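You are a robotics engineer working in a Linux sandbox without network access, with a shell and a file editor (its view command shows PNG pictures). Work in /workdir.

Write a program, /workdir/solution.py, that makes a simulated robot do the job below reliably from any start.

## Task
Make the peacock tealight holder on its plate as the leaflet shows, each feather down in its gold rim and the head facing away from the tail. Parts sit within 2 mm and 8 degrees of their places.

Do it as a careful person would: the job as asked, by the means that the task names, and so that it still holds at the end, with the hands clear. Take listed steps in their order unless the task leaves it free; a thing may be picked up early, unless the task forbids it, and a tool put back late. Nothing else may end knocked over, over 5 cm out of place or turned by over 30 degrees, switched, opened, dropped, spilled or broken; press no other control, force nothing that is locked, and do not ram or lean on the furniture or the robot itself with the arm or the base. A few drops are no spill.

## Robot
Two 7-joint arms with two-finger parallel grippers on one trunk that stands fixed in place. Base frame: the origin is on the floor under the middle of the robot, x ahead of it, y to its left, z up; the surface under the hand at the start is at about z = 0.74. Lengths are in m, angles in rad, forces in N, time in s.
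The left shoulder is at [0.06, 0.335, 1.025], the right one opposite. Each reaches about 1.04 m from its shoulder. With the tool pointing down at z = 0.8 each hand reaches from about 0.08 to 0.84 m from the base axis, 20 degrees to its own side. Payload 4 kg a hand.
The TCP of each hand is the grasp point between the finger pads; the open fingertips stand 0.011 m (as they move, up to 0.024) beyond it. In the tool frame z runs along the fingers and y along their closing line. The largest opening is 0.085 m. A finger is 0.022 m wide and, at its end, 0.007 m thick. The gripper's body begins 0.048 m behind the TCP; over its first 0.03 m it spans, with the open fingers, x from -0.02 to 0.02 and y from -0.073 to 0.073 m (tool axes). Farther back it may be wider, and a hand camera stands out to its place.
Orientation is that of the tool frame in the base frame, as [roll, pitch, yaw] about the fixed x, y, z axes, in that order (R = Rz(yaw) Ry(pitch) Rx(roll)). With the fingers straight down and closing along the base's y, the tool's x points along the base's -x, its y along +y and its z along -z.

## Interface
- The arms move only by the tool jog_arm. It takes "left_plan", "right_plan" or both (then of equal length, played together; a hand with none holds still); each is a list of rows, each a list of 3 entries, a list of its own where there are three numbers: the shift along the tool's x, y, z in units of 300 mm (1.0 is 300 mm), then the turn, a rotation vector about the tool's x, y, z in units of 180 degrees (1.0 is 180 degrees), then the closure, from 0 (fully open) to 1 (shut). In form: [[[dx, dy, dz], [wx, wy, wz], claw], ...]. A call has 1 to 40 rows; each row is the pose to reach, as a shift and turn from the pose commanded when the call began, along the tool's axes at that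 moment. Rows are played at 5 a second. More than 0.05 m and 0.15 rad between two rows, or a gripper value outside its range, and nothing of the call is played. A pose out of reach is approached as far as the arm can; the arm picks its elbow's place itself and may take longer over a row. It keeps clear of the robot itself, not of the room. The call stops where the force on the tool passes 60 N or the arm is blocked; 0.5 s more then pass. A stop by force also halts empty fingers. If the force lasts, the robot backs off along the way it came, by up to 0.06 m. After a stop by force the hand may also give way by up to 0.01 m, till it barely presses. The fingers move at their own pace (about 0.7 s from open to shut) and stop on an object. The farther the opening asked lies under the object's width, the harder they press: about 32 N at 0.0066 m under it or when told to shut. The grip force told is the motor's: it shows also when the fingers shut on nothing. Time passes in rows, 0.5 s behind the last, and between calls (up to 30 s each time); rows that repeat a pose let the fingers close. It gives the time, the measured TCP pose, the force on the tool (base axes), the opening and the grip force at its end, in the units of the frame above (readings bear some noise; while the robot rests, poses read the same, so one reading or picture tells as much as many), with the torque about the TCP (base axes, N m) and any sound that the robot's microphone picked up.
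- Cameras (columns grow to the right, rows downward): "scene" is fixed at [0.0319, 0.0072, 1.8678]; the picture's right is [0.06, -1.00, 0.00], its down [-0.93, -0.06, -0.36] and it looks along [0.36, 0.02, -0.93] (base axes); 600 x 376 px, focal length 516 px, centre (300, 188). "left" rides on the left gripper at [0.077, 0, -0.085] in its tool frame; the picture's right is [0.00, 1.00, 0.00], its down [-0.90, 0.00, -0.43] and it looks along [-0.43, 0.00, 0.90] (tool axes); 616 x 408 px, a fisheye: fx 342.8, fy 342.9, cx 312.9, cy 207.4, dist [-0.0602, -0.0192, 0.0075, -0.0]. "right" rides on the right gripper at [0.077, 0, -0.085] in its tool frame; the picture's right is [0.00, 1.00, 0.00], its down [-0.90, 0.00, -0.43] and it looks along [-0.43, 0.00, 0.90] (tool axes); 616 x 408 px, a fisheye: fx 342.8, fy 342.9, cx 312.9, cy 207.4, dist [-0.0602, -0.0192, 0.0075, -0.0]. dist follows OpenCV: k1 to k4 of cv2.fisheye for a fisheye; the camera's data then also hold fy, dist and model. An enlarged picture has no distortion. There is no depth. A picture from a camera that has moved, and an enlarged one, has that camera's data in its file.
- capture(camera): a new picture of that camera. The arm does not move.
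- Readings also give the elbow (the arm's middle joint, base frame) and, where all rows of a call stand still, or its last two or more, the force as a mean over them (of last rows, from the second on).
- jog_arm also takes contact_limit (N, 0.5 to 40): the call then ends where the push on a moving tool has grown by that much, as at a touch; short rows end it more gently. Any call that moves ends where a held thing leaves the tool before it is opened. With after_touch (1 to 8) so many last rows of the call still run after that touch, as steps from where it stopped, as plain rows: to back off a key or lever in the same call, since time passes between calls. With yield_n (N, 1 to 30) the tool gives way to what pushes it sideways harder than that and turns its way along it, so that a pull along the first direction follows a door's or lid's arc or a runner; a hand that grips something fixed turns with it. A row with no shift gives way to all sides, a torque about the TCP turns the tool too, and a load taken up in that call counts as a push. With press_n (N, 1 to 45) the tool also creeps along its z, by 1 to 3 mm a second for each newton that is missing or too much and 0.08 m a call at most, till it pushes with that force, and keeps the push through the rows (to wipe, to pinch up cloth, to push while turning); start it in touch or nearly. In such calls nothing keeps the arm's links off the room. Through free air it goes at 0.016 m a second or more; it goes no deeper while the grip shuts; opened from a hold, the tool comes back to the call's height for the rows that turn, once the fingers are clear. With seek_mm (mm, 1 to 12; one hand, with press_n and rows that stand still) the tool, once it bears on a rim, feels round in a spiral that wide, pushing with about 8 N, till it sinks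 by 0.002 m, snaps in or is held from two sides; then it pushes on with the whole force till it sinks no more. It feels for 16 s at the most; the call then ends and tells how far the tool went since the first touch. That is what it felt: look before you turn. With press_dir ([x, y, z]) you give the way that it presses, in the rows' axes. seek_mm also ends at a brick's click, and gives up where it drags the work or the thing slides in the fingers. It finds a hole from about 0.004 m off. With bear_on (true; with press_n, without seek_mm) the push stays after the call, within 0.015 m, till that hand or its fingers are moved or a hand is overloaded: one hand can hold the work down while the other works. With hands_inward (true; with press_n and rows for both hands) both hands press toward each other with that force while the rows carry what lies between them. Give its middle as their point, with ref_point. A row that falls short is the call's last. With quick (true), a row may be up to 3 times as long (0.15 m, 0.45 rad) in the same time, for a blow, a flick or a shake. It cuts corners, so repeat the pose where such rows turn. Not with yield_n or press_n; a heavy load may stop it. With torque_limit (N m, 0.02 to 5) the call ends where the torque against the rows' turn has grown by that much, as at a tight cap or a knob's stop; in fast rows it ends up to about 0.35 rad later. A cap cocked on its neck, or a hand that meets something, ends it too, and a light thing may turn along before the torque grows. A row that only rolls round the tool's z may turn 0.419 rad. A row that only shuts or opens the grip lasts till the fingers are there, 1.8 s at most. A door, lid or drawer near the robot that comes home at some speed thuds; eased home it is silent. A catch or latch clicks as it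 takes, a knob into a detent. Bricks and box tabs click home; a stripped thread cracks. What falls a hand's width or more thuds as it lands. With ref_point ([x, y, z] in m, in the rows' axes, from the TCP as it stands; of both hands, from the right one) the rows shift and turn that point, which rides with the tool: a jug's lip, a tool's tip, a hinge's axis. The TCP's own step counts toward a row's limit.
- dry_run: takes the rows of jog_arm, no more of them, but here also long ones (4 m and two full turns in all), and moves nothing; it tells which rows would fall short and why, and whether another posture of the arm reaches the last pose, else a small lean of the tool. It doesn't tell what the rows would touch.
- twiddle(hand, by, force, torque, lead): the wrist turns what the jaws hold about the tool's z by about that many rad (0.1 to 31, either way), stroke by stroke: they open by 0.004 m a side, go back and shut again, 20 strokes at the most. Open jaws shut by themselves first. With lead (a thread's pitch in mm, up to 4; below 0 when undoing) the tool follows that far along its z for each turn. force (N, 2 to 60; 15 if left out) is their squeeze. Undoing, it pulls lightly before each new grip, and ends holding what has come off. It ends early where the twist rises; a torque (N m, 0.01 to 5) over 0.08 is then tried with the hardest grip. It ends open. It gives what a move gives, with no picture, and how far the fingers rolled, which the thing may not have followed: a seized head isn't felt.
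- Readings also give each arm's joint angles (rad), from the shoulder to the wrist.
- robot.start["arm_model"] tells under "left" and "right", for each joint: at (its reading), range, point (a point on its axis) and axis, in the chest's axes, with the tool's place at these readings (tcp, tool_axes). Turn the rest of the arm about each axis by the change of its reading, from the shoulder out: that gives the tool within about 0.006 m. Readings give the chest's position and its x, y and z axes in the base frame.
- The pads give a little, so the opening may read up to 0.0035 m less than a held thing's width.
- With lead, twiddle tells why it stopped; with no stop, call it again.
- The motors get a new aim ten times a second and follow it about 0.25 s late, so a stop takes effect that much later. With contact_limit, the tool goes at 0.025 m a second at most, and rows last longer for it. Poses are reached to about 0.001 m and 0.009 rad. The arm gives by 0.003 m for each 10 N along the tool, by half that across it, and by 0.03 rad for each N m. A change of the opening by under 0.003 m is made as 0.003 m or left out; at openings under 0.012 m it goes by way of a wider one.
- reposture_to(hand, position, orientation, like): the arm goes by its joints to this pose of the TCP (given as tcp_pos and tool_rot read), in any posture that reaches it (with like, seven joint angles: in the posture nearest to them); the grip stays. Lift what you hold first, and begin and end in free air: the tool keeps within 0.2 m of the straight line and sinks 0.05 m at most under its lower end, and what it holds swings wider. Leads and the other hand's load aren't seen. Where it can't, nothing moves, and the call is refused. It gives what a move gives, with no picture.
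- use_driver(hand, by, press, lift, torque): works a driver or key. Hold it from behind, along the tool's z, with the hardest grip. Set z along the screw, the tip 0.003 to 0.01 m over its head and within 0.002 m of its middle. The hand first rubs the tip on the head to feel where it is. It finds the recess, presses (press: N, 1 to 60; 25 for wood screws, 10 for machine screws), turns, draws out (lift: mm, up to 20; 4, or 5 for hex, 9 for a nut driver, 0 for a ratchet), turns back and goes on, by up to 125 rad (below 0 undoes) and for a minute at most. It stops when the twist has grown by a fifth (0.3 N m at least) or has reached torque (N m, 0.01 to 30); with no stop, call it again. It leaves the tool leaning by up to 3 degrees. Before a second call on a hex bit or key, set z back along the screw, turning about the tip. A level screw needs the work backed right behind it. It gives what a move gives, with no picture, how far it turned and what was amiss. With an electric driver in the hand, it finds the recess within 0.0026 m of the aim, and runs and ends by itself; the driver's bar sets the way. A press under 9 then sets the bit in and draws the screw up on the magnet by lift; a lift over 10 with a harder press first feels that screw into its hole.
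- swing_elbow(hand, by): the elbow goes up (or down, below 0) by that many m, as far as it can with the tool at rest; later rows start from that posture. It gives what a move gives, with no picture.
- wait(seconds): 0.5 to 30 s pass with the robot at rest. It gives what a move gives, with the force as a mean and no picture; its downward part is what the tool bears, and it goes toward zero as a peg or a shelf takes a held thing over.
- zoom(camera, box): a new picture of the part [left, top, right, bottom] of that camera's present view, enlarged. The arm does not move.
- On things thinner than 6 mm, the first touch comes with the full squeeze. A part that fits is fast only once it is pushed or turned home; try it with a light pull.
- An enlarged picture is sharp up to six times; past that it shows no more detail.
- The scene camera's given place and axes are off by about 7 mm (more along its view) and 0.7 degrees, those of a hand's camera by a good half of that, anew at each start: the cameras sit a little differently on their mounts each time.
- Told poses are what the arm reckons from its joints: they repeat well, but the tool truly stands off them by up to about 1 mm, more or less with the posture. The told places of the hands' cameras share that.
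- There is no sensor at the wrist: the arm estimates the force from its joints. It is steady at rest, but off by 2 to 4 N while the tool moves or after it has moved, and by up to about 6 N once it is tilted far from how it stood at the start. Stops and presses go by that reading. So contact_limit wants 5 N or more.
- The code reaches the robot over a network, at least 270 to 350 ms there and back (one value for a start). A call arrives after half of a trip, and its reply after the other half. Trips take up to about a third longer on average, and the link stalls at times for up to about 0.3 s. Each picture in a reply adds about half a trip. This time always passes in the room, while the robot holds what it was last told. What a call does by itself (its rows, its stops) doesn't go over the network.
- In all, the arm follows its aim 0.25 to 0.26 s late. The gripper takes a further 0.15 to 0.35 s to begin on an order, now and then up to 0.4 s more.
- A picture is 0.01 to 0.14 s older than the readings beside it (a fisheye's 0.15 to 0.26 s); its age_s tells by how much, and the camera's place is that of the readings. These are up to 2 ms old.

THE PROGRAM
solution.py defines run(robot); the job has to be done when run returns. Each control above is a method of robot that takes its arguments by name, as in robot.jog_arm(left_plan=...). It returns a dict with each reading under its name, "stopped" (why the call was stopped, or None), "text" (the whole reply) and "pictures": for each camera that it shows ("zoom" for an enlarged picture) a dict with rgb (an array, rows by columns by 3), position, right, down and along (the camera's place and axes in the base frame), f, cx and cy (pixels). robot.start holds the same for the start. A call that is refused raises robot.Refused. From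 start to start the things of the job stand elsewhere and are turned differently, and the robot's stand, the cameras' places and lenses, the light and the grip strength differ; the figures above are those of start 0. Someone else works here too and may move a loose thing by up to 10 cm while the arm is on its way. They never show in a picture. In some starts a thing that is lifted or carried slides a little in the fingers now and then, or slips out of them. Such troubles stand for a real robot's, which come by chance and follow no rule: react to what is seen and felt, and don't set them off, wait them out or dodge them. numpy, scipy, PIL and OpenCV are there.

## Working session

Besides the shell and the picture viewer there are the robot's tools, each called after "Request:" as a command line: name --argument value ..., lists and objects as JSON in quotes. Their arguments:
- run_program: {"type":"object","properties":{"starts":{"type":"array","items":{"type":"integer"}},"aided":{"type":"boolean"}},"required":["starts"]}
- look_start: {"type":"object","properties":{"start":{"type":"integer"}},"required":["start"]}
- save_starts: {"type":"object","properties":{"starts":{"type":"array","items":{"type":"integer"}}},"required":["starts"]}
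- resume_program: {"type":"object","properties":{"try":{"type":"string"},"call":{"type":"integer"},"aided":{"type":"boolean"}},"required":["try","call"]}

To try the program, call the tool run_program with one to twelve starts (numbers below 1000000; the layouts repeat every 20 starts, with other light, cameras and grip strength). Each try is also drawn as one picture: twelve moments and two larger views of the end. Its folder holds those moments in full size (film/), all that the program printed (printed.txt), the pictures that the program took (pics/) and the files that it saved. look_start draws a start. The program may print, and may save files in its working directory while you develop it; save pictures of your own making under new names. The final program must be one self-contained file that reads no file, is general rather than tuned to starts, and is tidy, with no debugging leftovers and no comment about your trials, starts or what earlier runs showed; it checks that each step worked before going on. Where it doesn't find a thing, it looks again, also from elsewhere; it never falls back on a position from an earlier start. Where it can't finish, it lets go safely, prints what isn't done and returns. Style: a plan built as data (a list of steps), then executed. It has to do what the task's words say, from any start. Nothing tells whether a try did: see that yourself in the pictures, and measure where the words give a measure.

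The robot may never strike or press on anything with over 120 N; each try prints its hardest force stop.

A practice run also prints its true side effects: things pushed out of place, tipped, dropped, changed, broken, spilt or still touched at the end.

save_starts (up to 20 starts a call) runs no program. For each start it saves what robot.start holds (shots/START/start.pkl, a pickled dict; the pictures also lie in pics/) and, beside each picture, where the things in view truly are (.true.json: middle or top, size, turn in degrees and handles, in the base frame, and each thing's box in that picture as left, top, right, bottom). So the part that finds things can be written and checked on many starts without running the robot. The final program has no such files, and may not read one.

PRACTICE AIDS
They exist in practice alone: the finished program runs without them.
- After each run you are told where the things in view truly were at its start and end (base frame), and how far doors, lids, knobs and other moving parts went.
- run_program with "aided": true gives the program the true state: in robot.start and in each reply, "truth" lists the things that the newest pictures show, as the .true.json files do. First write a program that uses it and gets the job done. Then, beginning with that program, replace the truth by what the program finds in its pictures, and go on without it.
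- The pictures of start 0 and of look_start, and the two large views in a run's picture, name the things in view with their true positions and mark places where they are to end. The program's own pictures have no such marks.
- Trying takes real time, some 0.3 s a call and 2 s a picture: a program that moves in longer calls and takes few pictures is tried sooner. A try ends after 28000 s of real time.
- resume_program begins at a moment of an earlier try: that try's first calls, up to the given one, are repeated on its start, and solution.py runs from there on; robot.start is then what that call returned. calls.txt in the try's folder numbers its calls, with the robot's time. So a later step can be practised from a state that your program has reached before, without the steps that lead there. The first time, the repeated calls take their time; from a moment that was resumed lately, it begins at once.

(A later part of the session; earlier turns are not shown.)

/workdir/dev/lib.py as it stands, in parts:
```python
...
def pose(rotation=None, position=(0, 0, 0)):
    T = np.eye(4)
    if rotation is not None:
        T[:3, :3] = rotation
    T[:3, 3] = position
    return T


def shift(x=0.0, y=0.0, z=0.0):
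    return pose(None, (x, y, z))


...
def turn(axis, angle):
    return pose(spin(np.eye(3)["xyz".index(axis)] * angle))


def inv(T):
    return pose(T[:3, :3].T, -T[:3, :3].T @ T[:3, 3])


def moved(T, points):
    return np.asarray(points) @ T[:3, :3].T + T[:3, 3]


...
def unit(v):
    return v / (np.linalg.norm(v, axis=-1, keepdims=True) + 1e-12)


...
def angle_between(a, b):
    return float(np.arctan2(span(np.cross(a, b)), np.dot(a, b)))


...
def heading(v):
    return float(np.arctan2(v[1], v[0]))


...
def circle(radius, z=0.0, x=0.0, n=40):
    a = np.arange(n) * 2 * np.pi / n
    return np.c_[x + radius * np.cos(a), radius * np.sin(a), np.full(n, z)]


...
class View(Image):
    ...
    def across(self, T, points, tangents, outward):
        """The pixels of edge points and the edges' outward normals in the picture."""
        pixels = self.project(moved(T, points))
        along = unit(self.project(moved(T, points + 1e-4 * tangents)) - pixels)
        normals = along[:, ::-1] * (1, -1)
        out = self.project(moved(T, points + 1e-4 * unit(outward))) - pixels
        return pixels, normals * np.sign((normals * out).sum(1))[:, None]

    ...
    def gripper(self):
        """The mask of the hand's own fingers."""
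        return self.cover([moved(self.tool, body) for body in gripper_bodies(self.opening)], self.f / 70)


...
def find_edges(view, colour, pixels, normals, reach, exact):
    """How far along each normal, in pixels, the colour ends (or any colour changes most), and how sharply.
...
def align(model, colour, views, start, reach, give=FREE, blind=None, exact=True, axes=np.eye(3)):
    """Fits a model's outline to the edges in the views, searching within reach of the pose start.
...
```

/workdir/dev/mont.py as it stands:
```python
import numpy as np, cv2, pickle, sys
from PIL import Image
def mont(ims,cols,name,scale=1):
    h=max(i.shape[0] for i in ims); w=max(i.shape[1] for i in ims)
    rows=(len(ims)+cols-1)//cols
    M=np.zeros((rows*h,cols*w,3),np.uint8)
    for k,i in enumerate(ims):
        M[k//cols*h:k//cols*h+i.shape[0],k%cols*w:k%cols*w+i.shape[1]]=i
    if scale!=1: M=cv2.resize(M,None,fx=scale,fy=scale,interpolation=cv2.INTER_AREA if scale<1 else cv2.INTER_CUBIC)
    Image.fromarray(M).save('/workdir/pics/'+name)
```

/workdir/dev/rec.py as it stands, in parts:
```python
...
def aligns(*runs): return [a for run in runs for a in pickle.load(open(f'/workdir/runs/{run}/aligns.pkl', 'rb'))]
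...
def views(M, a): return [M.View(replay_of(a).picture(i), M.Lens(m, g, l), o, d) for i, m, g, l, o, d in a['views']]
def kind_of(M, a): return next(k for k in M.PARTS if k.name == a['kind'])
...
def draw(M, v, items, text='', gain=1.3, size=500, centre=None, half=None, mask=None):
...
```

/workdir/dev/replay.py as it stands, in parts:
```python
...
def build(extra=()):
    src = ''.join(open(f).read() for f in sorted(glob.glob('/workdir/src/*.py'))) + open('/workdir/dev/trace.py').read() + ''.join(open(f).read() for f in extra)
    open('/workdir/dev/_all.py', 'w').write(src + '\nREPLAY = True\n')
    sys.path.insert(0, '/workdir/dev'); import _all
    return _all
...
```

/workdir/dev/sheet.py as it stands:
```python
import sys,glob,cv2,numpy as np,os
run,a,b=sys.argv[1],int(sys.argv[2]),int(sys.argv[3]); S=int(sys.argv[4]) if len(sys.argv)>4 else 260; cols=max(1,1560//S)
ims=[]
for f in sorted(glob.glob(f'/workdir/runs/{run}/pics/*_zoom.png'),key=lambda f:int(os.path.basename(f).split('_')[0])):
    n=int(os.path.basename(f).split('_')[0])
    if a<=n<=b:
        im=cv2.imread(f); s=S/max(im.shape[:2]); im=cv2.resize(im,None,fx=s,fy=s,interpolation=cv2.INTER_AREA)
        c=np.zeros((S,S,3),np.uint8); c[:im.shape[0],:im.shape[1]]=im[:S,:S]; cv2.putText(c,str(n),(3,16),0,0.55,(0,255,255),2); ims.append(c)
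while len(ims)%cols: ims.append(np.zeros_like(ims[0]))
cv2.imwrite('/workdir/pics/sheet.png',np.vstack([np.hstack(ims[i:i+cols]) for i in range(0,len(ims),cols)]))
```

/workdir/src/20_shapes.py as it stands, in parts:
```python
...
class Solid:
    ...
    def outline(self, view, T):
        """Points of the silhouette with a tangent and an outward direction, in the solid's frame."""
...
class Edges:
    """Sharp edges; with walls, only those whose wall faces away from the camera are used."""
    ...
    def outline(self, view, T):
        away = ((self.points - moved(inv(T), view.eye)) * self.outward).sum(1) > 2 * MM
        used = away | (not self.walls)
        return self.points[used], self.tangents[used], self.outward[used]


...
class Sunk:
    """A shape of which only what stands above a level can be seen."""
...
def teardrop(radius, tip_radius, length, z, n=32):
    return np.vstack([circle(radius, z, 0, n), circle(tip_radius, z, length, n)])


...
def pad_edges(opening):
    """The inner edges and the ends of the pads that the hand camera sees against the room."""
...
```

```bash
cd /workdir && grep -v "^      " runs/015_start1/trace.txt | grep -v "track_plate True\|measure_load\|line_up True" | cut -c1-230 | head -75
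```

```text
[  21     66] survey plate [ 392. -176.  763.    0.    0.    0.] mat [ 392.9 -177.4  751.    -0.    -0.    -0.3] leaflet [ 613.1 -148.7  740.    -0.    -0.    -6.3] grey [array([173., 164., 141.]), array([151., 141., 119.])]
[  28     96] calibrate [ 393.8 -174.9  763.4    0.     0.    -0.1] misfit 1.7 mount [ 0.4 -2.6  6.6  4.2  1.5 -2.3] 
[  37    150] calibrate [ 395.1 -174.9  762.5    0.     0.    -0.1] misfit 1.1 mount [ 0.8  0.6  0.8  2.5  5.2 -4.5] 
[  44    166] examine right peacock head [ 389.2 -450.   758. ] s0.80 n4 -> peacock head [ 392.8 -452.   750.9    0.    -0.   128.6] s0.82 n1 mid [ 390.8 -449.6  792.1] TRUE peacock head [ 392. -450.  791.] yaw-142 tilt0 
[  49    175] examine right small green feather [271.6 -64.7 758. ] s0.80 n6 -> small green feather [272.1 -67.4 750.9   0.    0.  159.7] s1.00 n1 mid [268.6 -66.1 756.8] TRUE large teal f [266. -10. 757.] yaw82 tilt0 
[  49    175] choose_grasp right w16 gap3.5 lean0 cost-1.8 [  0.    0.   28.7 180.    0.    0. ] tool [ 272.1  -67.4  779.7 -180.     0.   159.7] 
[  57    191] pick opening 15.2 F 13.0 load [   0.2   -0.2   28.8 -180.     0.     0.2] 
[  66    203] insert True off [ 0.4 -0.4  0.2  0.3  0.1 -0.5] force [ 1.5 -1.5 -1.1] 
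[  73    213] inspect small green feather in inner rim 1: True [ 0.5  0.   0.  -0.   0.   0.3] 0.98 1.00 0.99 0.78 0.78 0.83 TRUE candle cup [-117.5  102.    -2. ] yaw-228 tilt0 
[  73    213] attempt ==== small green feather in inner rim 1 True 
[  78    220] examine right small green feather [336.   11.3 757.9] s0.80 n8 -> small green feather [335.1  14.5 750.9   0.   -0.  -48.8] s1.00 n1 mid [337.6  11.7 757.2] TRUE small green  [339.  11. 757.] yaw131 tilt0 
[  78    220] choose_grasp right w16 gap3.5 lean0 cost-1.8 [  0.    0.   28.7 180.    0.  180. ] tool [335.1  14.5 779.7 180.    0.  131.2] 
[  86    234] pick opening 15.2 F 13.3 load [  -0.6    0.2   28.8 -180.     0.  -179.1] 
[  93    249] insert True off [ 0.1 -0.1 -0.3  0.1 -0.1  0.3] force [-1.1  0.4 -0.5] 
[ 100    260] inspect small green feather in inner rim 2: True [-0.4 -0.1  0.  -0.   0.   0.3] 1.00 1.00 0.96 0.87 0.89 0.91 TRUE small green  [ 3.1 -0.5  6.1] yaw-180 tilt0 
[ 100    260] attempt ==== small green feather in inner rim 2 True 
[ 105    266] examine right small green feather [340.7  75.6 757.9] s0.80 n7 -> small green feather [ 343.7   76.9  750.9    0.     0.  -169.5] s0.99 n1 mid [340.1  76.2 757.2] TRUE small green  [340.  76. 757.] yaw11 tilt0 
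[ 105    266] choose_grasp right w16 gap3.5 lean0 cost-1.8 [  0.    0.   28.7 180.    0.  180. ] tool [343.7  76.9 779.7 180.   -0.   10.5] 
[ 113    282] pick opening 15.2 F 14.2 load [  -0.4    0.3   28.8 -180.     0.  -179.5] 
[ 118    289] insert True off [-0.4 -0.4  0.3 -0.2  0.1  0. ] force [-2.3  0.3  0.8] 
[ 125    299] inspect small green feather in inner rim 3: True [-0.2 -0.2  0.  -0.  -0.  -0.6] 1.00 1.00 0.99 0.95 0.93 0.94 TRUE small green  [3.4 0.1 6.1] yaw-181 tilt0 
[ 125    299] attempt ==== small green feather in inner rim 3 True 
[ 130    304] examine right small green feather [249.7 124.2 757.9] s0.80 n6 -> small green feather [245.6 125.4 750.9   0.   -0.  -14.3] s1.00 n1 mid [249.2 124.5 756.8] TRUE large blue f [278. 222. 746.] yaw111 tilt0 
[ 130    304] choose_grasp right w16 gap3.5 lean0 cost-1.8 [  0.    0.   28.7 180.    0.    0. ] tool [ 245.6  125.4  779.7 -180.    -0.   -14.3] 
[ 138    318] pick opening 15.2 F 15.0 load [  -0.4   -0.2   28.9 -180.     0.     0.1] 
[ 144    328] insert True off [ 0.   0.3  0.2  0.1 -0.1  0. ] force [-2.   1.9  0.2] 
[ 151    338] inspect small green feather in inner rim 4: True [0.1 0.3 0.  0.  0.  0.7] 0.98 1.00 0.97 0.88 0.88 0.84 TRUE small green  [16.1 39.1  6.1] yaw141 tilt0 
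[ 151    338] attempt ==== small green feather in inner rim 4 True 
[ 156    346] examine right small green feather [336.4 209.8 746.9] s0.80 n7 -> small green feather [ 337.1  212.4  739.9    0.    -0.  -138.6] s0.95 n1 mid [334.3 209.9 746.3] TRUE large blue f [278. 222. 746.] yaw111 tilt0 
[ 156    346] choose_grasp right w16 gap3.5 lean0 cost-1.8 [  0.    0.   28.7 180.    0.  180. ] tool [337.1 212.4 768.7 180.    0.   41.4] 
[ 164    365] pick opening 15.2 F 12.8 load [  -0.5    0.2   28.3 -180.     0.  -178.5] 
[ 169    374] insert True off [-0.6  0.4  0.2  0.   0.1 -0.2] force [-0.8 -1.2 -0.3] 
[ 176    384] inspect small green feather in inner rim 5: True [-0.2  0.2 -0.   0.   0.   0.4] 1.00 0.99 0.99 0.83 0.83 0.90 TRUE small green  [51.1 61.3  6.1] yaw103 tilt0 
[ 176    384] attempt ==== small green feather in inner rim 5 True 
[ 181    389] examine right large teal feather [263.5  -7.7 757.9] s0.80 n10 -> large teal feather [266.4  -3.6 750.9   0.    0.  -98.2] s0.92 n1 mid [265.6  -9.2 757.2] TRUE large teal f [266. -10. 757.] yaw82 tilt0 
[ 181    389] choose_grasp right w24 gap3.5 lean0 cost-1.8 [  0.    0.   28.4 180.    0.  180. ] tool [266.4  -3.6 779.4 180.   -0.   81.8] 
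[ 189    403] pick opening 22.4 F 19.2 load [  -0.1    0.2   28.6 -180.     0.  -180. ] 
[ 197    418] insert True off [-0.1 -0.6  0.3 -0.  -0.1  0.1] force [ 0.9  0.2 -0.1] 
[ 204    428] inspect large teal feather in outer rim 1: True [-0.4 -0.3  0.   0.  -0.  -0.1] 1.00 1.00 0.94 0.93 0.93 0.95 TRUE large teal f [ 6.2 -1.1  6. ] yaw-180 tilt0 
[ 204    428] attempt ==== large teal feather in outer rim 1 True 
[ 209    434] examine right large teal feather [532.    3.2 758. ] s0.80 n7 -> large teal feather [ 536.3    9.   750.9    0.    -0.  -142.4] s0.95 n1 mid [531.8   5.5 756.8] TRUE large teal f [532.   6. 757.] yaw38 tilt0 
[ 209    434] choose_grasp right w24 gap3.5 lean0 cost-1.8 [  0.    0.   28.4 180.    0.  180. ] tool [536.3   9.  779.4 180.    0.   37.6] 
[ 217    454] pick opening 22.4 F 18.7 load [  -0.3    0.1   28.2 -180.    -0.   179.7] 
[ 226    466] insert True off [ 0.3 -0.1 -0.   0.2  0.3  0.1] force [-0.3  0.6 -0.7] 
[ 233    475] inspect large teal feather in outer rim 3: True [-0.3 -0.1  0.   0.   0.   0.2] 1.00 1.00 0.96 0.94 0.95 0.95 TRUE large teal f [ 5.2 -0.5  6.1] yaw-180 tilt0 
[ 233    475] attempt ==== large teal feather in outer rim 3 True 
[ 238    481] examine right large teal feather [486.3  92.8 757.9] s0.80 n10 -> large teal feather [489.6  90.  750.9   0.    0.  105.3] s0.92 n1 mid [488.1  95.5 756.8] TRUE large teal f [488.  96. 757.] yaw-75 tilt0 
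[ 238    481] choose_grasp right w24 gap3.5 lean0 cost-1.8 [  0.    0.   28.4 180.    0.  180. ] tool [489.6  90.  779.4 180.   -0.  -74.7] 
[ 246    496] pick opening 22.4 F 19.1 load [   0.1    0.2   28.6 -180.     0.  -179.7] 
[ 255    512] insert True off [-0.3 -0.7  0.1 -0.1  0.2 -0.1] force [0.7 1.7 0.3] 
[ 262    520] inspect large teal feather in outer rim 5: True [-0.3 -0.5  0.  -0.  -0.  -0.1] 0.99 0.92 0.92 0.92 0.92 0.92 TRUE large teal f [ 4.8 -0.   6.1] yaw180 tilt0 
[ 262    520] attempt ==== large teal feather in outer rim 5 True 
[ 267    527] examine right large teal feather [422.4 217.7 746.9] s0.80 n9 -> large teal feather [426.1 216.2 739.9  -0.    0.  130.4] s0.79 n1 mid [422.4 220.6 745.2] TRUE large teal f [423. 221. 746.] yaw-50 tilt0 
[ 267    527] choose_grasp right w24 gap3.5 lean0 cost-1.8 [  0.    0.   28.4 180.    0.  180. ] tool [ 426.1  216.2  768.4 -180.    -0.   -49.6] 
[ 275    544] pick opening 22.4 F 18.7 load [  -0.4    0.2   28.4 -180.     0.  -179.7] 
[ 280    558] insert True off [ 0.2 -1.   0.6 -0.   0.1  0.2] force [ 0.8 -1.  -0.9] 
[ 287    568] inspect large teal feather in outer rim 7: True [-0.  -0.6  0.   0.  -0.   0.3] 1.00 1.00 0.92 0.90 0.90 0.92 TRUE large teal f [6.5 0.8 6.1] yaw180 tilt0 
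[ 287    568] attempt ==== large teal feather in outer rim 7 True 
[ 292    574] examine right large blue feather [401.9  -6.5 757.9] s0.80 n13 -> large blue feather [400.   -1.6 750.9  -0.   -0.  -38.1] s1.00 n1 mid [404.5  -5.1 757. ] TRUE large blue f [406.  -6. 757.] yaw142 tilt0 
[ 292    574] choose_grasp right w24 gap3.5 lean0 cost-1.8 [  0.    0.   28.4 180.    0.  180. ] tool [ 400.    -1.6  779.4 -180.     0.   141.9] 
[ 300    589] pick opening 22.4 F 18.6 load [  -0.6    0.2   28.  -180.     0.  -179.2] 
[ 306    604] track_plate False s0.00/0 d[0. 0. 0. 0. 0. 0.] 
[ 306    604] line_up False off [-0.1 -0.2  5.8 -0.1  0.3 -0.6] aim-tcp [ 0.2 -0.2  0.1] 
[ 310    618] refind_plate [ 393.6 -174.8  762.9   -0.    -0.    -0.1] 
[ 314    634] track_plate False s0.00/0 d[0. 0. 0. 0. 0. 0.] 
[ 314    634] line_up False off [ 0.6 -0.4  6.1 -0.  -0.1 -0.1] aim-tcp [ 0.7 -0.3 -0. ] 
[ 318    649] refind_plate [ 393.5 -174.8  762.9   -0.    -0.    -0.1] 
[ 322    665] track_plate False s0.00/0 d[0. 0. 0. 0. 0. 0.] 
[ 322    665] line_up False off [ 0.5  0.1  6.3 -0.1  0.1 -0.1] aim-tcp [ 0.7 -0.1 -0.3] 
[ 326    679] refind_plate [ 393.6 -174.8  762.9    0.    -0.    -0.1] 
[ 330    695] track_plate False s0.00/0 d[0. 0. 0. 0. 0. 0.] 
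[ 330    695] line_up False off [-0.2 -0.1  6.   0.  -0.1 -0.9] aim-tcp [ 0.4 -0.   0.3] 
[ 334    710] refind_plate [ 393.9 -174.9  762.9   -0.     0.    -0.1] 
[ 334    710] insert False off [  77.2  -47.2  213.5    0.1   -0.1 -121.1] force [-2.3 -0.7 -3.9] 
[ 339    721] lay_down large blue feather [ 434.1 -359.8  751.3   -0.1   -0.2  -30.7] s0.80 n2 
```

```bash
cd /workdir && python dev/sheet.py 015_start1 300 316 390; grep -v "^      " runs/015_start2/trace.txt | grep -v "track_plate True\|line_up True" | cut -c1-230 | sed -n 5,80p | grep -v "measure_load s[01].[0189]"
```

```text
[  48    183] examine right small green feather [349.1 -48.2 758. ] s0.80 n7 -> small green feather [353.2 -47.2 750.5  -0.    0.   63.7] s1.00 n1 mid [354.8 -43.8 756.3] TRUE small green  [354. -44. 757.] yaw-116 tilt0 
[  48    183] choose_grasp right w16 gap3.5 lean0 cost-1.8 [  0.    0.   28.7 180.    0.    0. ] tool [353.2 -47.2 779.2 180.    0.   63.7] 
[  55    195] measure_load s0.78 d[-0.  -0.1] yaw0.8 mid [ 3.9 -0.1 23.2] TRUE small green  [ 3.2 -0.4 22.7] yaw-179 tilt0 
[  56    197] pick opening 14.9 F 18.1 load [  -0.2   -0.1   29.1 -180.     0.    -0.8] 
[  63    207] insert True off [ 0.3  0.1 -0.1 -0.1  0.1  0.2] force [-0.8 -0.1 -0.1] 
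[  70    217] inspect small green feather in inner rim 1: True [ 0.3 -0.2 -0.  -0.  -0.  -0.1] 0.91 0.99 0.99 0.75 0.79 0.80 TRUE small green  [3.8 1.2 6.5] yaw-180 tilt0 
[  70    217] attempt ==== small green feather in inner rim 1 True 
[  75    222] examine right small green feather [335.9  17.2 746.5] s0.80 n8 -> small green feather [336.3  13.6 739.5  -0.    0.   77.5] s1.00 n1 mid [337.1  17.2 745.3] TRUE small green  [336.  17. 746.] yaw-102 tilt0 
[  75    222] choose_grasp TROUBLE no grasp was found for the small green feather
[  75    222] attempt TROUBLE no grasp was found for the small green feather
[  80    230] examine right small green feather [362.2 144.4 757.5] s0.80 n7 -> small green feather [365.3 143.  750.5   0.   -0.  162.7] s1.00 n1 mid [361.8 144.1 757. ] TRUE large teal f [453. 203. 757.] yaw91 tilt0 
[  80    230] choose_grasp right w16 gap3.5 lean0 cost-1.8 [  0.    0.   28.7 180.    0.    0. ] tool [ 365.3  143.   779.2 -180.    -0.   162.7] 
[  88    246] pick opening 14.9 F 18.7 load [  -0.2   -0.2   28.1 -180.     0.    -1.4] 
[  97    257] insert True off [-0.3 -0.3  0.5  0.3  0.2  0.2] force [-1.   1.   1.6] 
[ 104    266] inspect small green feather in inner rim 2: False  0.82 1.00 0.72 0.77 0.86 0.68 TRUE small green  [17.8 38.3  6.5] yaw-218 tilt0 
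[ 104    266] attempt TROUBLE it does not sit right
[ 109    271] examine right small green feather [548.6 -67.5 761.5   9.3   7.7 143.6] s0.86 n1 -> small green feather [548.1 -66.  762.5   4.    1.8 142.9] s0.83 n1 mid [545.3 -63.4 768.3] TRUE small green  [510. -85. 769.] yaw-76
[ 113    277] inspect small green feather in inner rim 2: True [-0.6 -0.3 -0.  -0.   0.   0. ] 0.68 0.83 0.90 0.87 0.87 0.73 TRUE small green  [17.7 39.   6.5] yaw-218 tilt0 
[ 113    277] attempt ==== small green feather in inner rim 2 True 
[ 118    287] examine right small green feather [531.8 171.5 757.5] s0.80 n7 -> small green feather [533.5 168.6 750.5   0.   -0.   72.8] s1.00 n1 mid [534.6 172.1 756.1] TRUE large teal f [594. 154. 757.] yaw-17 tilt0 
[ 118    287] choose_grasp right w16 gap3.5 lean0 cost-1.8 [  0.    0.   28.7 180.    0.    0. ] tool [ 533.5  168.6  779.2 -180.    -0.    72.8] 
[ 126    300] pick opening 14.9 F 19.0 load [   0.    -0.2   28.7 -180.     0.    -1.1] 
[ 131    312] insert True off [-0.2  0.3  0.1  0.1  0.1  0.5] force [-1.5  0.2  1.1] 
[ 138    322] inspect small green feather in inner rim 3: True [ 0.2 -0.2 -0.   0.  -0.   3.9] 1.00 0.89 0.76 0.76 0.73 0.66 TRUE small green  [52.1 59.8  6.5] yaw104 tilt0 
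[ 138    322] attempt ==== small green feather in inner rim 3 True 
[ 145    333] examine left small green feather [559.1 372.2 747. ] s0.80 n3 -> small green feather [562.9 379.3 739.5   0.    0.  -87.3] s1.00 n1 mid [563.  375.6 745.2] TRUE large teal f [507. 275. 757.] yaw-103 tilt0 
[ 145    333] choose_grasp left w16 gap3.5 lean0 cost-1.8 [  0.    0.   28.7 180.    0.    0. ] tool [ 562.9  379.3  768.2 -180.     0.   -87.3] 
[ 153    347] pick opening 14.9 F 18.7 load [ -0.    0.1  28.7 180.    0.    1.2] 
[ 159    355] insert True off [-0.   0.6 -0.9 -0.2  0.2 -0.3] force [-0.4 -1.3  0.9] 
[ 166    365] inspect small green feather in inner rim 4: False  0.98 0.89 0.94 0.92 0.92 0.75 TRUE small green  [90.2 56.3  6.6] yaw66 tilt0 
[ 166    365] attempt TROUBLE it does not sit right
[ 171    372] examine left small green feather [ 546.6   13.5  761.9    6.    -4.8 -142.6] s0.92 n1 -> small green feather [ 546.4   14.5  762.4   -0.    -0.  -143. ] s0.95 n1 mid [543.5  12.2 768. ] TRUE small green  [510. -85. 7
[ 175    378] inspect small green feather in inner rim 4: True [ 0.3  0.4 -0.   0.  -0.   1.7] 0.75 0.95 0.88 0.90 0.90 0.87 TRUE small green  [89.9 56.4  6.6] yaw66 tilt0 
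[ 175    378] attempt ==== small green feather in inner rim 4 True 
[ 180    386] examine left small green feather [336.3  13.6 739.5  -0.    0.   77.5] s1.00 n3 -> small green feather [334.3  12.4 739.5   0.   -0.   77.5] s0.98 n1 mid [335.1  16.  745.1] TRUE small green  [336.  17. 746.] yaw-102
[ 180    386] choose_grasp TROUBLE no grasp was found for the small green feather
[ 180    386] attempt TROUBLE no grasp was found for the small green feather
[ 185    392] examine left small green feather [334.3  12.4 739.5   0.   -0.   77.5] s0.98 n1 -> small green feather [334.8  12.7 739.5   0.    0.   77.5] s0.92 n1 mid [335.6  16.3 744.6] TRUE small green  [336.  17. 746.] yaw-102
[ 185    392] choose_grasp TROUBLE no grasp was found for the small green feather
[ 185    392] attempt TROUBLE no grasp was found for the small green feather
[ 190    398] examine left small green feather [334.8  12.7 739.5   0.    0.   77.5] s0.92 n1 -> small green feather [334.3  12.5 739.5   0.    0.   77.6] s0.97 n1 mid [335.1  16.1 744.8] TRUE small green  [336.  17. 746.] yaw-102
[ 190    398] choose_grasp TROUBLE no grasp was found for the small green feather
[ 190    398] attempt TROUBLE no grasp was found for the small green feather
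[ 195    405] examine left small green feather [334.3  12.5 739.5   0.    0.   77.6] s0.97 n1 -> small green feather [334.4  12.5 739.5   0.    0.   77.6] s0.99 n1 mid [335.2  16.1 744.7] TRUE small green  [336.  17. 746.] yaw-102
[ 195    405] choose_grasp TROUBLE no grasp was found for the small green feather
[ 195    405] attempt TROUBLE no grasp was found for the small green feather
[ 200    411] examine left small green feather [334.4  12.5 739.5   0.    0.   77.6] s0.99 n1 -> small green feather [334.3  12.8 739.5   0.    0.   77.6] s0.85 n1 mid [335.1  16.4 744.5] TRUE small green  [336.  17. 746.] yaw-102
[ 200    411] choose_grasp TROUBLE no grasp was found for the small green feather
[ 200    411] attempt TROUBLE no grasp was found for the small green feather
[ 205    417] examine left small green feather [334.3  12.8 739.5   0.    0.   77.6] s0.85 n1 -> small green feather [334.2  12.3 739.5  -0.    0.   77.5] s0.95 n1 mid [335.   15.9 745.8] TRUE small green  [336.  17. 746.] yaw-102
[ 205    417] choose_grasp TROUBLE no grasp was found for the small green feather
[ 205    417] attempt TROUBLE no grasp was found for the small green feather
[ 210    424] examine left small green feather [334.2  12.3 739.5  -0.    0.   77.5] s0.95 n1 -> small green feather [334.2  12.5 739.5  -0.   -0.   77.5] s0.96 n1 mid [335.   16.1 745.5] TRUE small green  [336.  17. 746.] yaw-102
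[ 210    424] choose_grasp TROUBLE no grasp was found for the small green feather
[ 210    424] attempt TROUBLE no grasp was found for the small green feather
[ 215    430] examine left small green feather [334.2  12.5 739.5  -0.   -0.   77.5] s0.96 n1 -> small green feather [334.5  12.4 739.5   0.    0.   77.6] s0.99 n1 mid [335.3  16.  745.1] TRUE small green  [336.  17. 746.] yaw-102
[ 215    430] choose_grasp TROUBLE no grasp was found for the small green feather
[ 215    430] attempt TROUBLE no grasp was found for the small green feather
[ 220    436] examine left small green feather [334.5  12.4 739.5   0.    0.   77.6] s0.99 n1 -> small green feather [334.3  12.5 739.5   0.    0.   77.6] s0.98 n1 mid [335.1  16.1 744.8] TRUE small green  [336.  17. 746.] yaw-102
[ 220    436] choose_grasp TROUBLE no grasp was found for the small green feather
[ 220    436] attempt TROUBLE no grasp was found for the small green feather
[ 225    443] examine left small green feather [334.3  12.5 739.5   0.    0.   77.6] s0.98 n1 -> small green feather [334.7  12.7 739.5   0.    0.   77.6] s0.99 n1 mid [335.5  16.3 744.4] TRUE small green  [336.  17. 746.] yaw-102
[ 225    443] choose_grasp TROUBLE no grasp was found for the small green feather
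[ 225    443] attempt TROUBLE no grasp was found for the small green feather
```

View /workdir/pics/sheet.png

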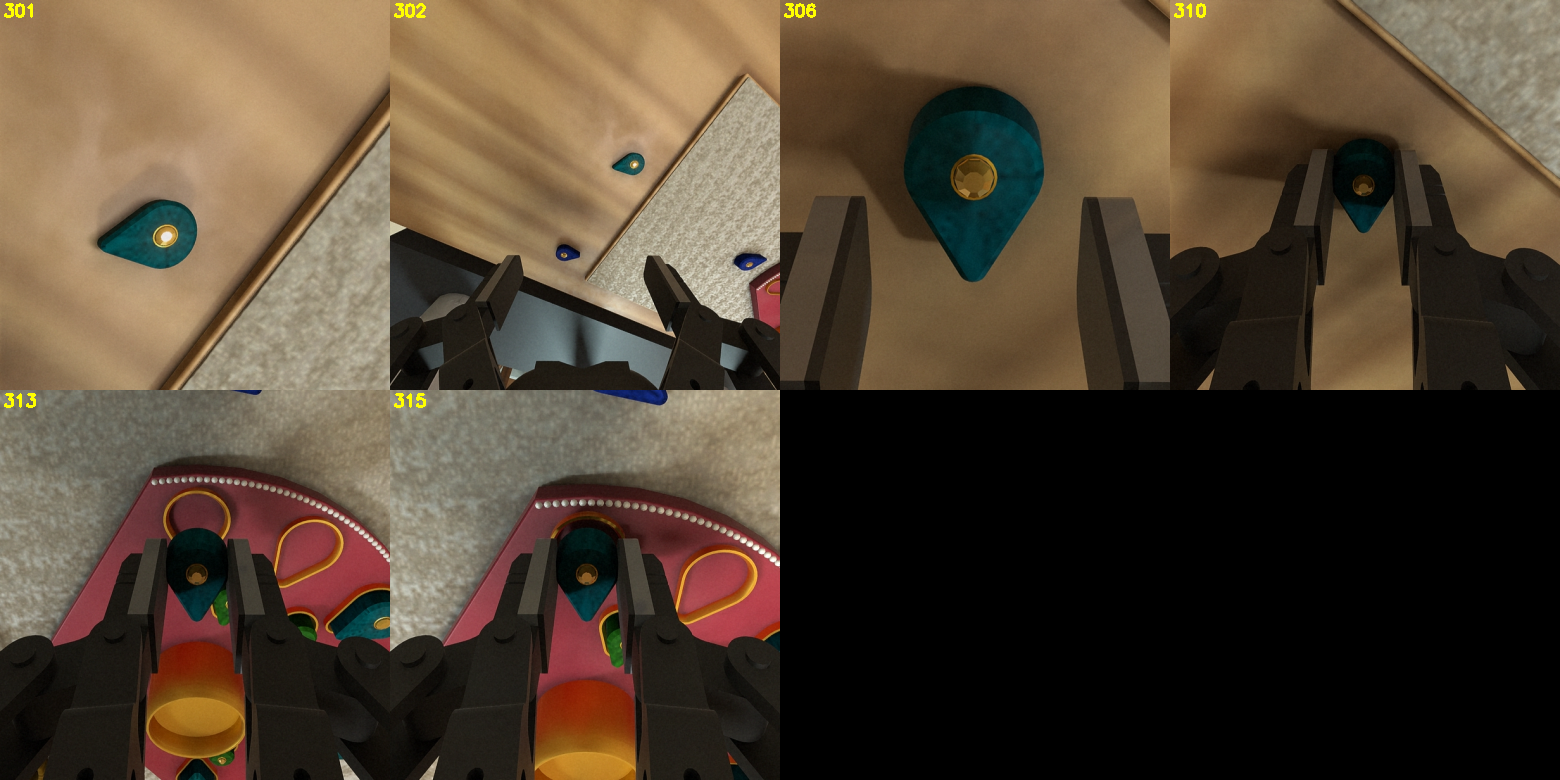

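```bash
cd /workdir/dev && python rec.py 015_start4 015_start2 015_start1 | grep -v "^small\|^the\|^Not\|^large" ; cat > t35.py <<'E'
from rec import *
from mont import mont
M=build(); np.set_printoptions(precision=2,suppress=True)
ims=[]
A=[a for a in aligns('015_start4') if a['who'][0]=='calibrate']
print([(a['call'],a['colour'],round(a['support'],2)) for a in A][:16])
for a in A[:4]:
    v=views(M,a)[0]
    ims.append(draw(M,v,[(M.PLATE_EDGES if a['colour']=='shine' else M.pad_edges(v.opening),a['pose'])],f"{a['call']} {a['support']:.2f}",size=480))
A=[a for a in aligns('015_start1') if a['who'][0]=='track_plate' and a['call'] in (304,306)]
for a in A:
    v=views(M,a)[0]
    ims.append(draw(M,v,[(M.PLATE_EDGES,a['pose'])],f"{a['call']} {a['support']:.2f}",size=480,mask=v.gripper()))
A=[a for a in aligns('015_start2') if 'inspect' in a['who'] and a['who'][0]=='fit_part' and a['call'] in (104,166) and a['give'] is not None]
for a in A:
    for v in views(M,a)[:2 if a is A[0] else 1]:
        k=kind_of(M,a)
        ims.append(draw(M,v,[(M.Sunk(k.shape,a['plate'][2,3]+.0045),a['pose'])],f"{a['call']} {a['support']:.2f}",size=480,centre=M.moved(a['pose'],k.middle),half=0.02))
mont(ims,3,'m.png')
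E
python t35.py
```

```text
calls 105 sim 449 cpu 19 real 19
calls 236 sim 462 cpu 51 real 32
calls 924 sim 2438 cpu 125 real 76
[(27, 'shine', 1.0), (27, 'shine', 1.0), (27, 'shine', 1.0), (27, 'dark', 0.94), (27, 'shine', 1.0), (27, 'shine', 1.0), (27, 'shine', 1.0), (27, 'dark', 0.95), (35, 'shine', 1.0), (35, 'shine', 1.0), (35, 'shine', 1.0), (35, 'dark', 0.3), (61, 'shine', 1.0), (61, 'shine', 1.0), (61, 'shine', 1.0), (61, 'dark', 0.9)]
```

View /workdir/pics/m.png

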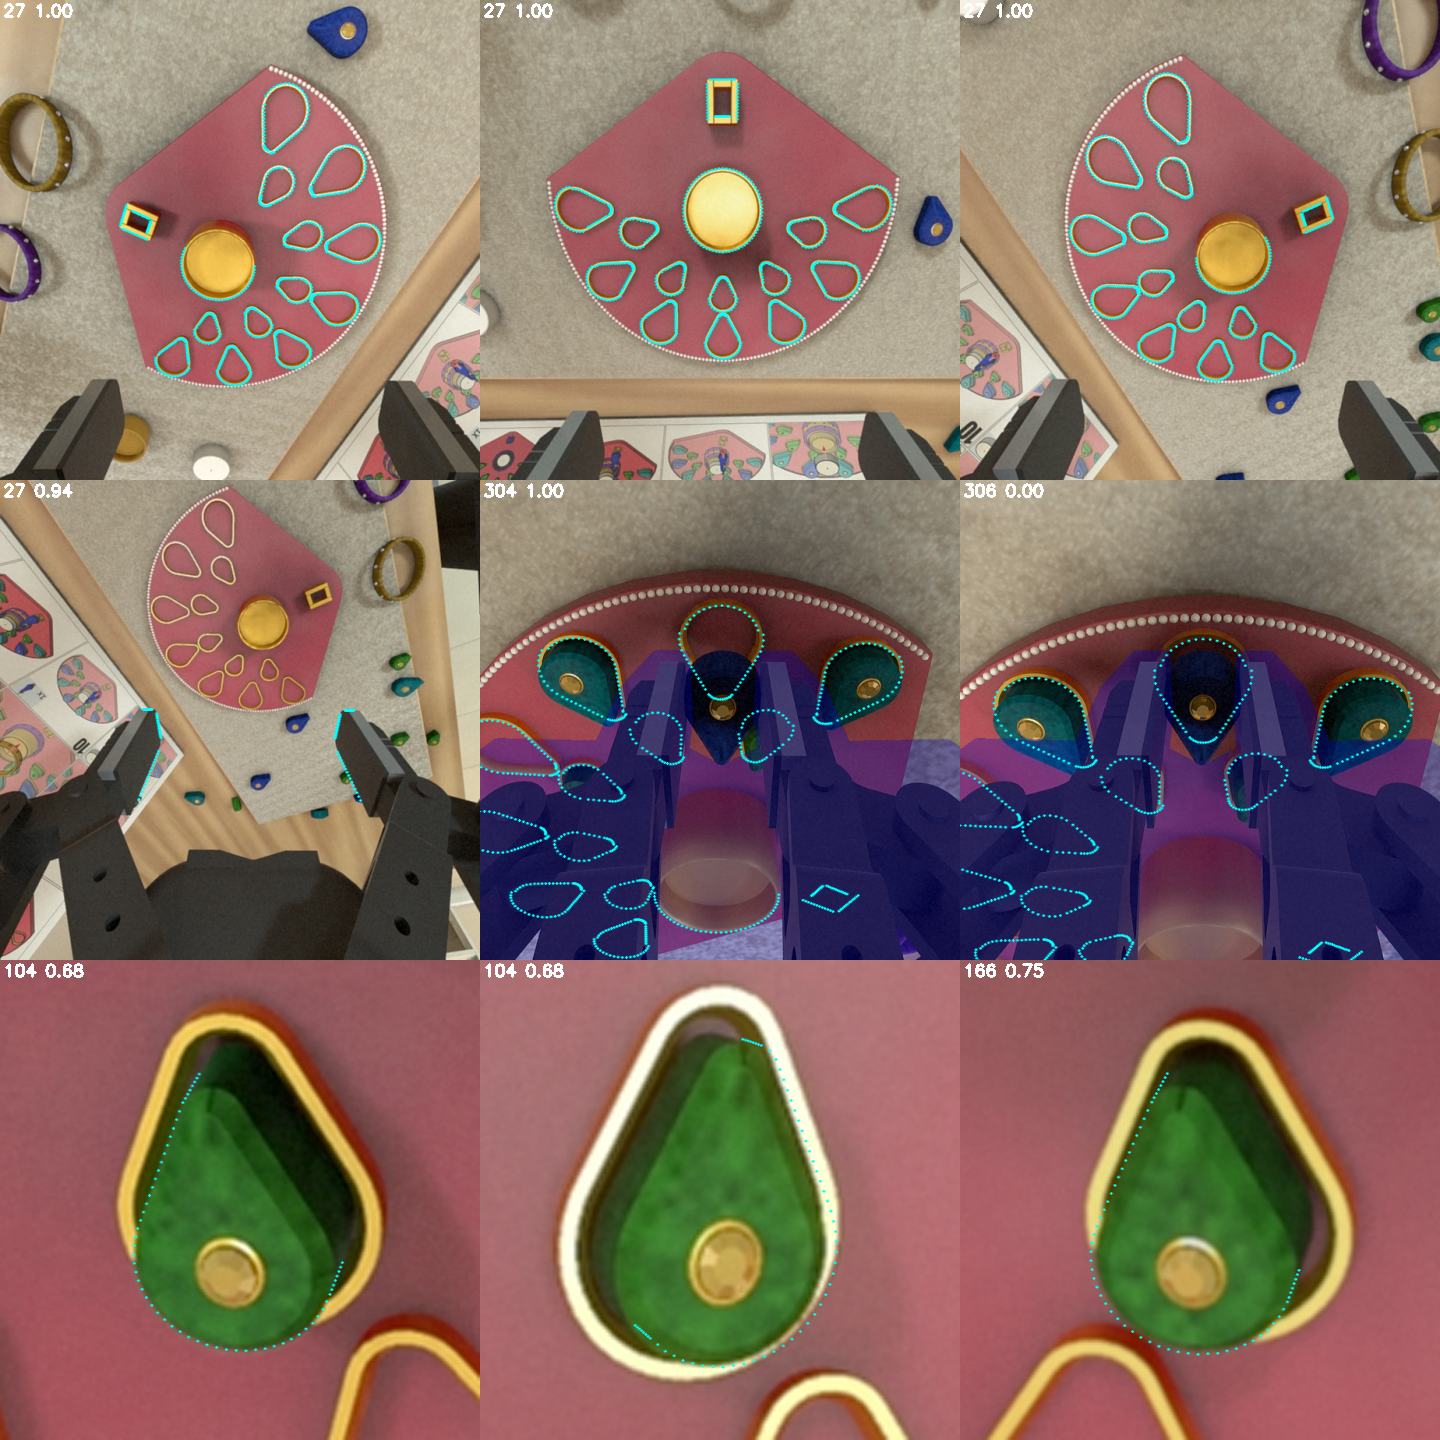

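```bash
cd /workdir/dev && cat > t36.py <<'E'
from rec import *
from mont import mont
M=build(); np.set_printoptions(precision=2,suppress=True)
ims=[]
A=[a for a in aligns('015_start4') if a['who'][0]=='calibrate' and a['colour']=='dark' and a['support']<0.6]
for a in A[:1]:
    v=views(M,a)[0]
    ims.append(draw(M,v,[(M.pad_edges(v.opening),a['pose']),(M.pad_edges(v.opening),a['start'])],f"{a['call']} {a['support']:.2f}",size=700))
mont(ims,1,'m.png')
A=[a for a in aligns('015_start2','015_start1') if 'inspect' in a['who'] and a['who'][0]=='fit_part' and a['give'] is not None]
for a in A:
    vs=views(M,a); k=kind_of(M,a); out=[]
    for r in ((2.6,2.8,3.0) if k is M.GREEN else (3.6,3.8,4.0,4.2)):
        c=M.circle(1.,n=40); gem=M.Edges((c*r+M.UP*12)*M.MM,np.cross(M.UP,c),-c,False)
        f=M.align(gem,k.colour,vs,a['pose'],0.002,(0.01,0.01,0.01,1e-4,1e-4,1e-4))
        v=vs[0]; px,n=v.across(f.pose,*gem.outline(v,f.pose)); o,_=M.find_edges(v,k.colour,px,n,5,True)
        out.append((f.support,r-np.median(o)*v.cell*1000,(M.moved(f.pose,[0,0,.012])[2]-a['plate'][2,3])*1000))
    print(k.name,np.array(max(out)))
E
python t36.py
```

```text
small green feather [ 1.    2.93 11.53]
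small green feather [ 0.85  2.95 11.15]
small green feather [ 0.94  2.89 10.92]
small green feather [ 0.95  2.93 10.84]
small green feather [ 1.    2.93 10.96]
small green feather [ 0.95  2.96 11.19]
small green feather [ 1.    2.89 12.2 ]
small green feather [ 0.89  2.77 12.01]
small green feather [ 0.97  2.88 12.01]
small green feather [ 0.88  2.85 12.1 ]
small green feather [ 1.    2.93 11.33]
large teal feather [ 0.9   4.24 12.17]
large teal feather [ 0.93  4.19 11.71]
large teal feather [ 0.85  4.18 11.78]
large teal feather [ 0.85  4.15 12.14]
```

View /workdir/pics/m.png

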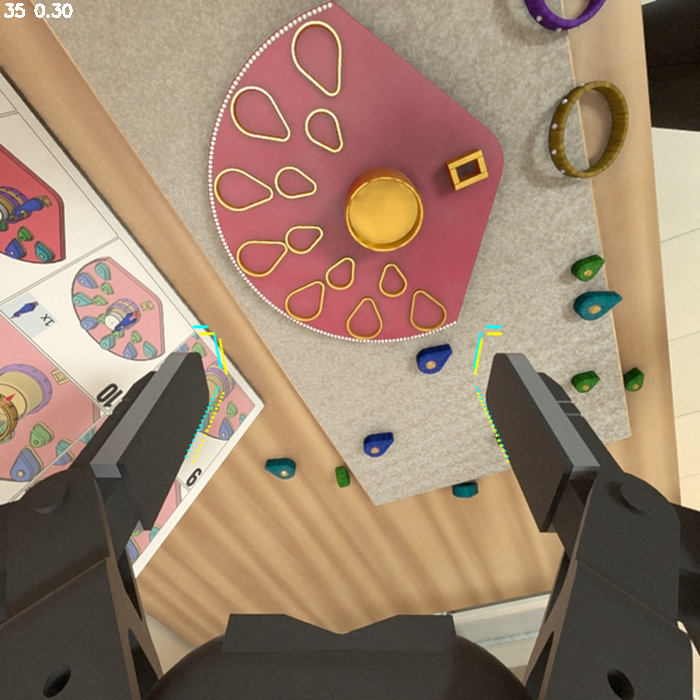

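```bash
cd /workdir/dev && cat > t37.py <<'E'
from rec import *
M=build(); np.set_printoptions(precision=1,suppress=True)
class Both:
    def __init__(s,*m): s.m=m
    def outline(s,v,T): return [np.vstack(p) for p in zip(*[m.outline(v,T) for m in s.m])]
def ring(pts):
    t=M.unit(np.roll(pts,-1,0)-np.roll(pts,1,0)); return pts,t,np.cross(t,M.UP)
def edge(R,L,z,cut):
    from scipy.spatial import ConvexHull
    P=M.teardrop(R-cut,2.5-cut,L,z,64); P=P[ConvexHull(P[:,:2]).vertices]; Q=np.vstack([P,P[:1]]); s=np.r_[0,np.cumsum(np.linalg.norm(np.diff(Q,axis=0),axis=1))]
    u=np.arange(0,s[-1],0.8); P=np.c_[[np.interp(u,s,Q[:,i]) for i in range(3)]].T*M.MM
    return M.Edges(*ring(P),False)
A=[a for a in aligns('015_start2','015_start1') if 'inspect' in a['who'] and a['who'][0]=='fit_part' and a['give'] is not None]
for a in A:
    vs=views(M,a); k=kind_of(M,a); g=k is M.GREEN
    c=M.circle(1.,n=40); gem=M.Edges((c*(2.9 if g else 4.2)+M.UP*11.9)*M.MM,np.cross(M.UP,c),-c,False)
    m=Both(M.Sunk(k.shape,a['plate'][2,3]+.0045),gem); top=Both(edge(8 if g else 12,12.9 if g else 20.9,10.3,0),gem)
    def d(f): return f"{f.support:.2f} t{M.angle_between(f.pose[:3,2],M.UP)/M.DEG:4.1f} z{(M.moved(f.pose,k.middle)-k.middle-a['plate'][:3,3])[2]*1000:4.1f} y{M.heading((M.inv(a['start'])@f.pose)[:3,0])/M.DEG:4.1f}"
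    lv=M.align(m,k.colour,vs,a['start'],0.003,M.SLIDING); fr=M.align(m,k.colour,vs,a['start'],0.004)
    f2=M.align(top,'any',vs,lv.pose,0.0008,M.SLIDING); f3=M.align(top,'any',vs,lv.pose,0.001)
    pert=lv.pose@M.shift(z=.012)@M.turn('x',0.17)@M.shift(z=-.0105)
    f4=M.align(top,'any',vs,pert,0.001); f5=M.align(top,'any',vs,pert,0.0008,M.SLIDING,axes=pert[:3,:3])
    print(a['run'][-1],k.colour[:4],f"old {a['support']:.2f} | lv {d(lv)} | fr {d(fr)} | anylv {f2.support:.2f} | anyfr {d(f3)} | pert {d(f4)} {f5.support:.2f}")
E
python t37.py
```

```text
2 gree old 0.80 | lv 0.88 t 0.0 z-0.0 y 0.0 | fr 0.87 t 0.2 z-0.2 y 6.8 | anylv 0.97 | anyfr 0.97 t 0.2 z-0.3 y-0.1 | pert 0.97 t 0.2 z-0.3 y-0.1 0.56
2 gree old 0.68 | lv 0.65 t 0.0 z-0.0 y-0.1 | fr 0.87 t 1.7 z-1.1 y-0.6 | anylv 0.68 | anyfr 0.86 t 2.6 z-1.4 y 0.6 | pert 0.86 t 2.6 z-1.4 y 0.6 0.54
2 gree old 0.73 | lv 0.81 t 0.0 z-0.0 y-0.5 | fr 0.94 t 0.6 z-0.7 y-0.8 | anylv 0.92 | anyfr 0.91 t 1.2 z-0.9 y 0.2 | pert 0.91 t 1.2 z-0.9 y 0.2 0.54
2 gree old 0.66 | lv 0.68 t 0.0 z-0.0 y 3.8 | fr 0.80 t 0.7 z-1.2 y 1.0 | anylv 0.72 | anyfr 0.84 t 1.2 z-1.5 y 0.4 | pert 0.84 t 1.2 z-1.5 y 0.4 0.62
2 gree old 0.75 | lv 0.79 t 0.0 z-0.0 y-0.0 | fr 0.86 t 0.4 z-0.8 y 0.1 | anylv 0.83 | anyfr 0.88 t 0.5 z-0.9 y 0.1 | pert 0.89 t 0.4 z-0.9 y 0.2 0.56
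2 gree old 0.87 | lv 0.86 t 0.0 z-0.0 y 1.9 | fr 0.90 t 0.5 z-0.9 y-1.9 | anylv 0.82 | anyfr 0.85 t 0.8 z-1.1 y 0.5 | pert 0.85 t 0.8 z-1.1 y 0.4 0.51
1 gree old 0.83 | lv 0.90 t 0.0 z 0.0 y 0.2 | fr 0.87 t 0.3 z 0.4 y 5.3 | anylv 0.95 | anyfr 0.92 t 0.5 z 0.4 y-0.0 | pert 0.92 t 0.5 z 0.4 y-0.0 0.71
1 gree old 0.91 | lv 0.93 t 0.0 z 0.0 y 0.2 | fr 0.93 t 1.1 z 0.2 y 0.6 | anylv 0.94 | anyfr 0.94 t 1.6 z 0.0 y-0.4 | pert 0.94 t 1.7 z 0.0 y-0.4 0.67
1 gree old 0.94 | lv 0.96 t 0.0 z-0.0 y-0.6 | fr 0.96 t 0.3 z 0.2 y-0.4 | anylv 0.96 | anyfr 0.96 t 1.2 z 0.1 y-0.8 | pert 0.96 t 1.2 z 0.1 y-0.8 0.70
1 gree old 0.84 | lv 0.89 t 0.0 z-0.0 y 1.0 | fr 0.93 t 1.8 z 0.3 y 0.8 | anylv 0.96 | anyfr 0.95 t 1.3 z 0.3 y-0.1 | pert 0.95 t 1.3 z 0.3 y-0.1 0.64
1 gree old 0.90 | lv 0.94 t 0.0 z-0.0 y 0.4 | fr 0.95 t 0.6 z-0.2 y 0.4 | anylv 0.97 | anyfr 0.97 t 0.9 z-0.3 y 0.1 | pert 0.97 t 0.9 z-0.3 y 0.1 0.68
1 teal old 0.95 | lv 0.93 t 0.0 z 0.0 y-0.3 | fr 0.92 t 0.9 z 0.5 y 0.0 | anylv 0.95 | anyfr 0.95 t 0.7 z 0.4 y-0.1 | pert 0.95 t 0.7 z 0.4 y-0.1 0.76
1 teal old 0.95 | lv 0.92 t 0.0 z-0.0 y 0.2 | fr 0.93 t 1.5 z 0.1 y 0.4 | anylv 0.94 | anyfr 0.95 t 1.0 z-0.1 y-0.1 | pert 0.95 t 1.0 z-0.1 y-0.1 0.68
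1 teal old 0.92 | lv 0.89 t 0.0 z-0.0 y-0.1 | fr 0.89 t 1.7 z 0.4 y 0.5 | anylv 0.90 | anyfr 0.93 t 1.1 z 0.0 y-0.3 | pert 0.92 t 1.0 z 0.0 y-0.3 0.71
1 teal old 0.92 | lv 0.90 t 0.0 z-0.0 y 0.2 | fr 0.86 t 1.9 z 0.5 y 0.8 | anylv 0.95 | anyfr 0.94 t 1.0 z 0.2 y 0.2 | pert 0.95 t 0.9 z 0.2 y 0.2 0.72
```

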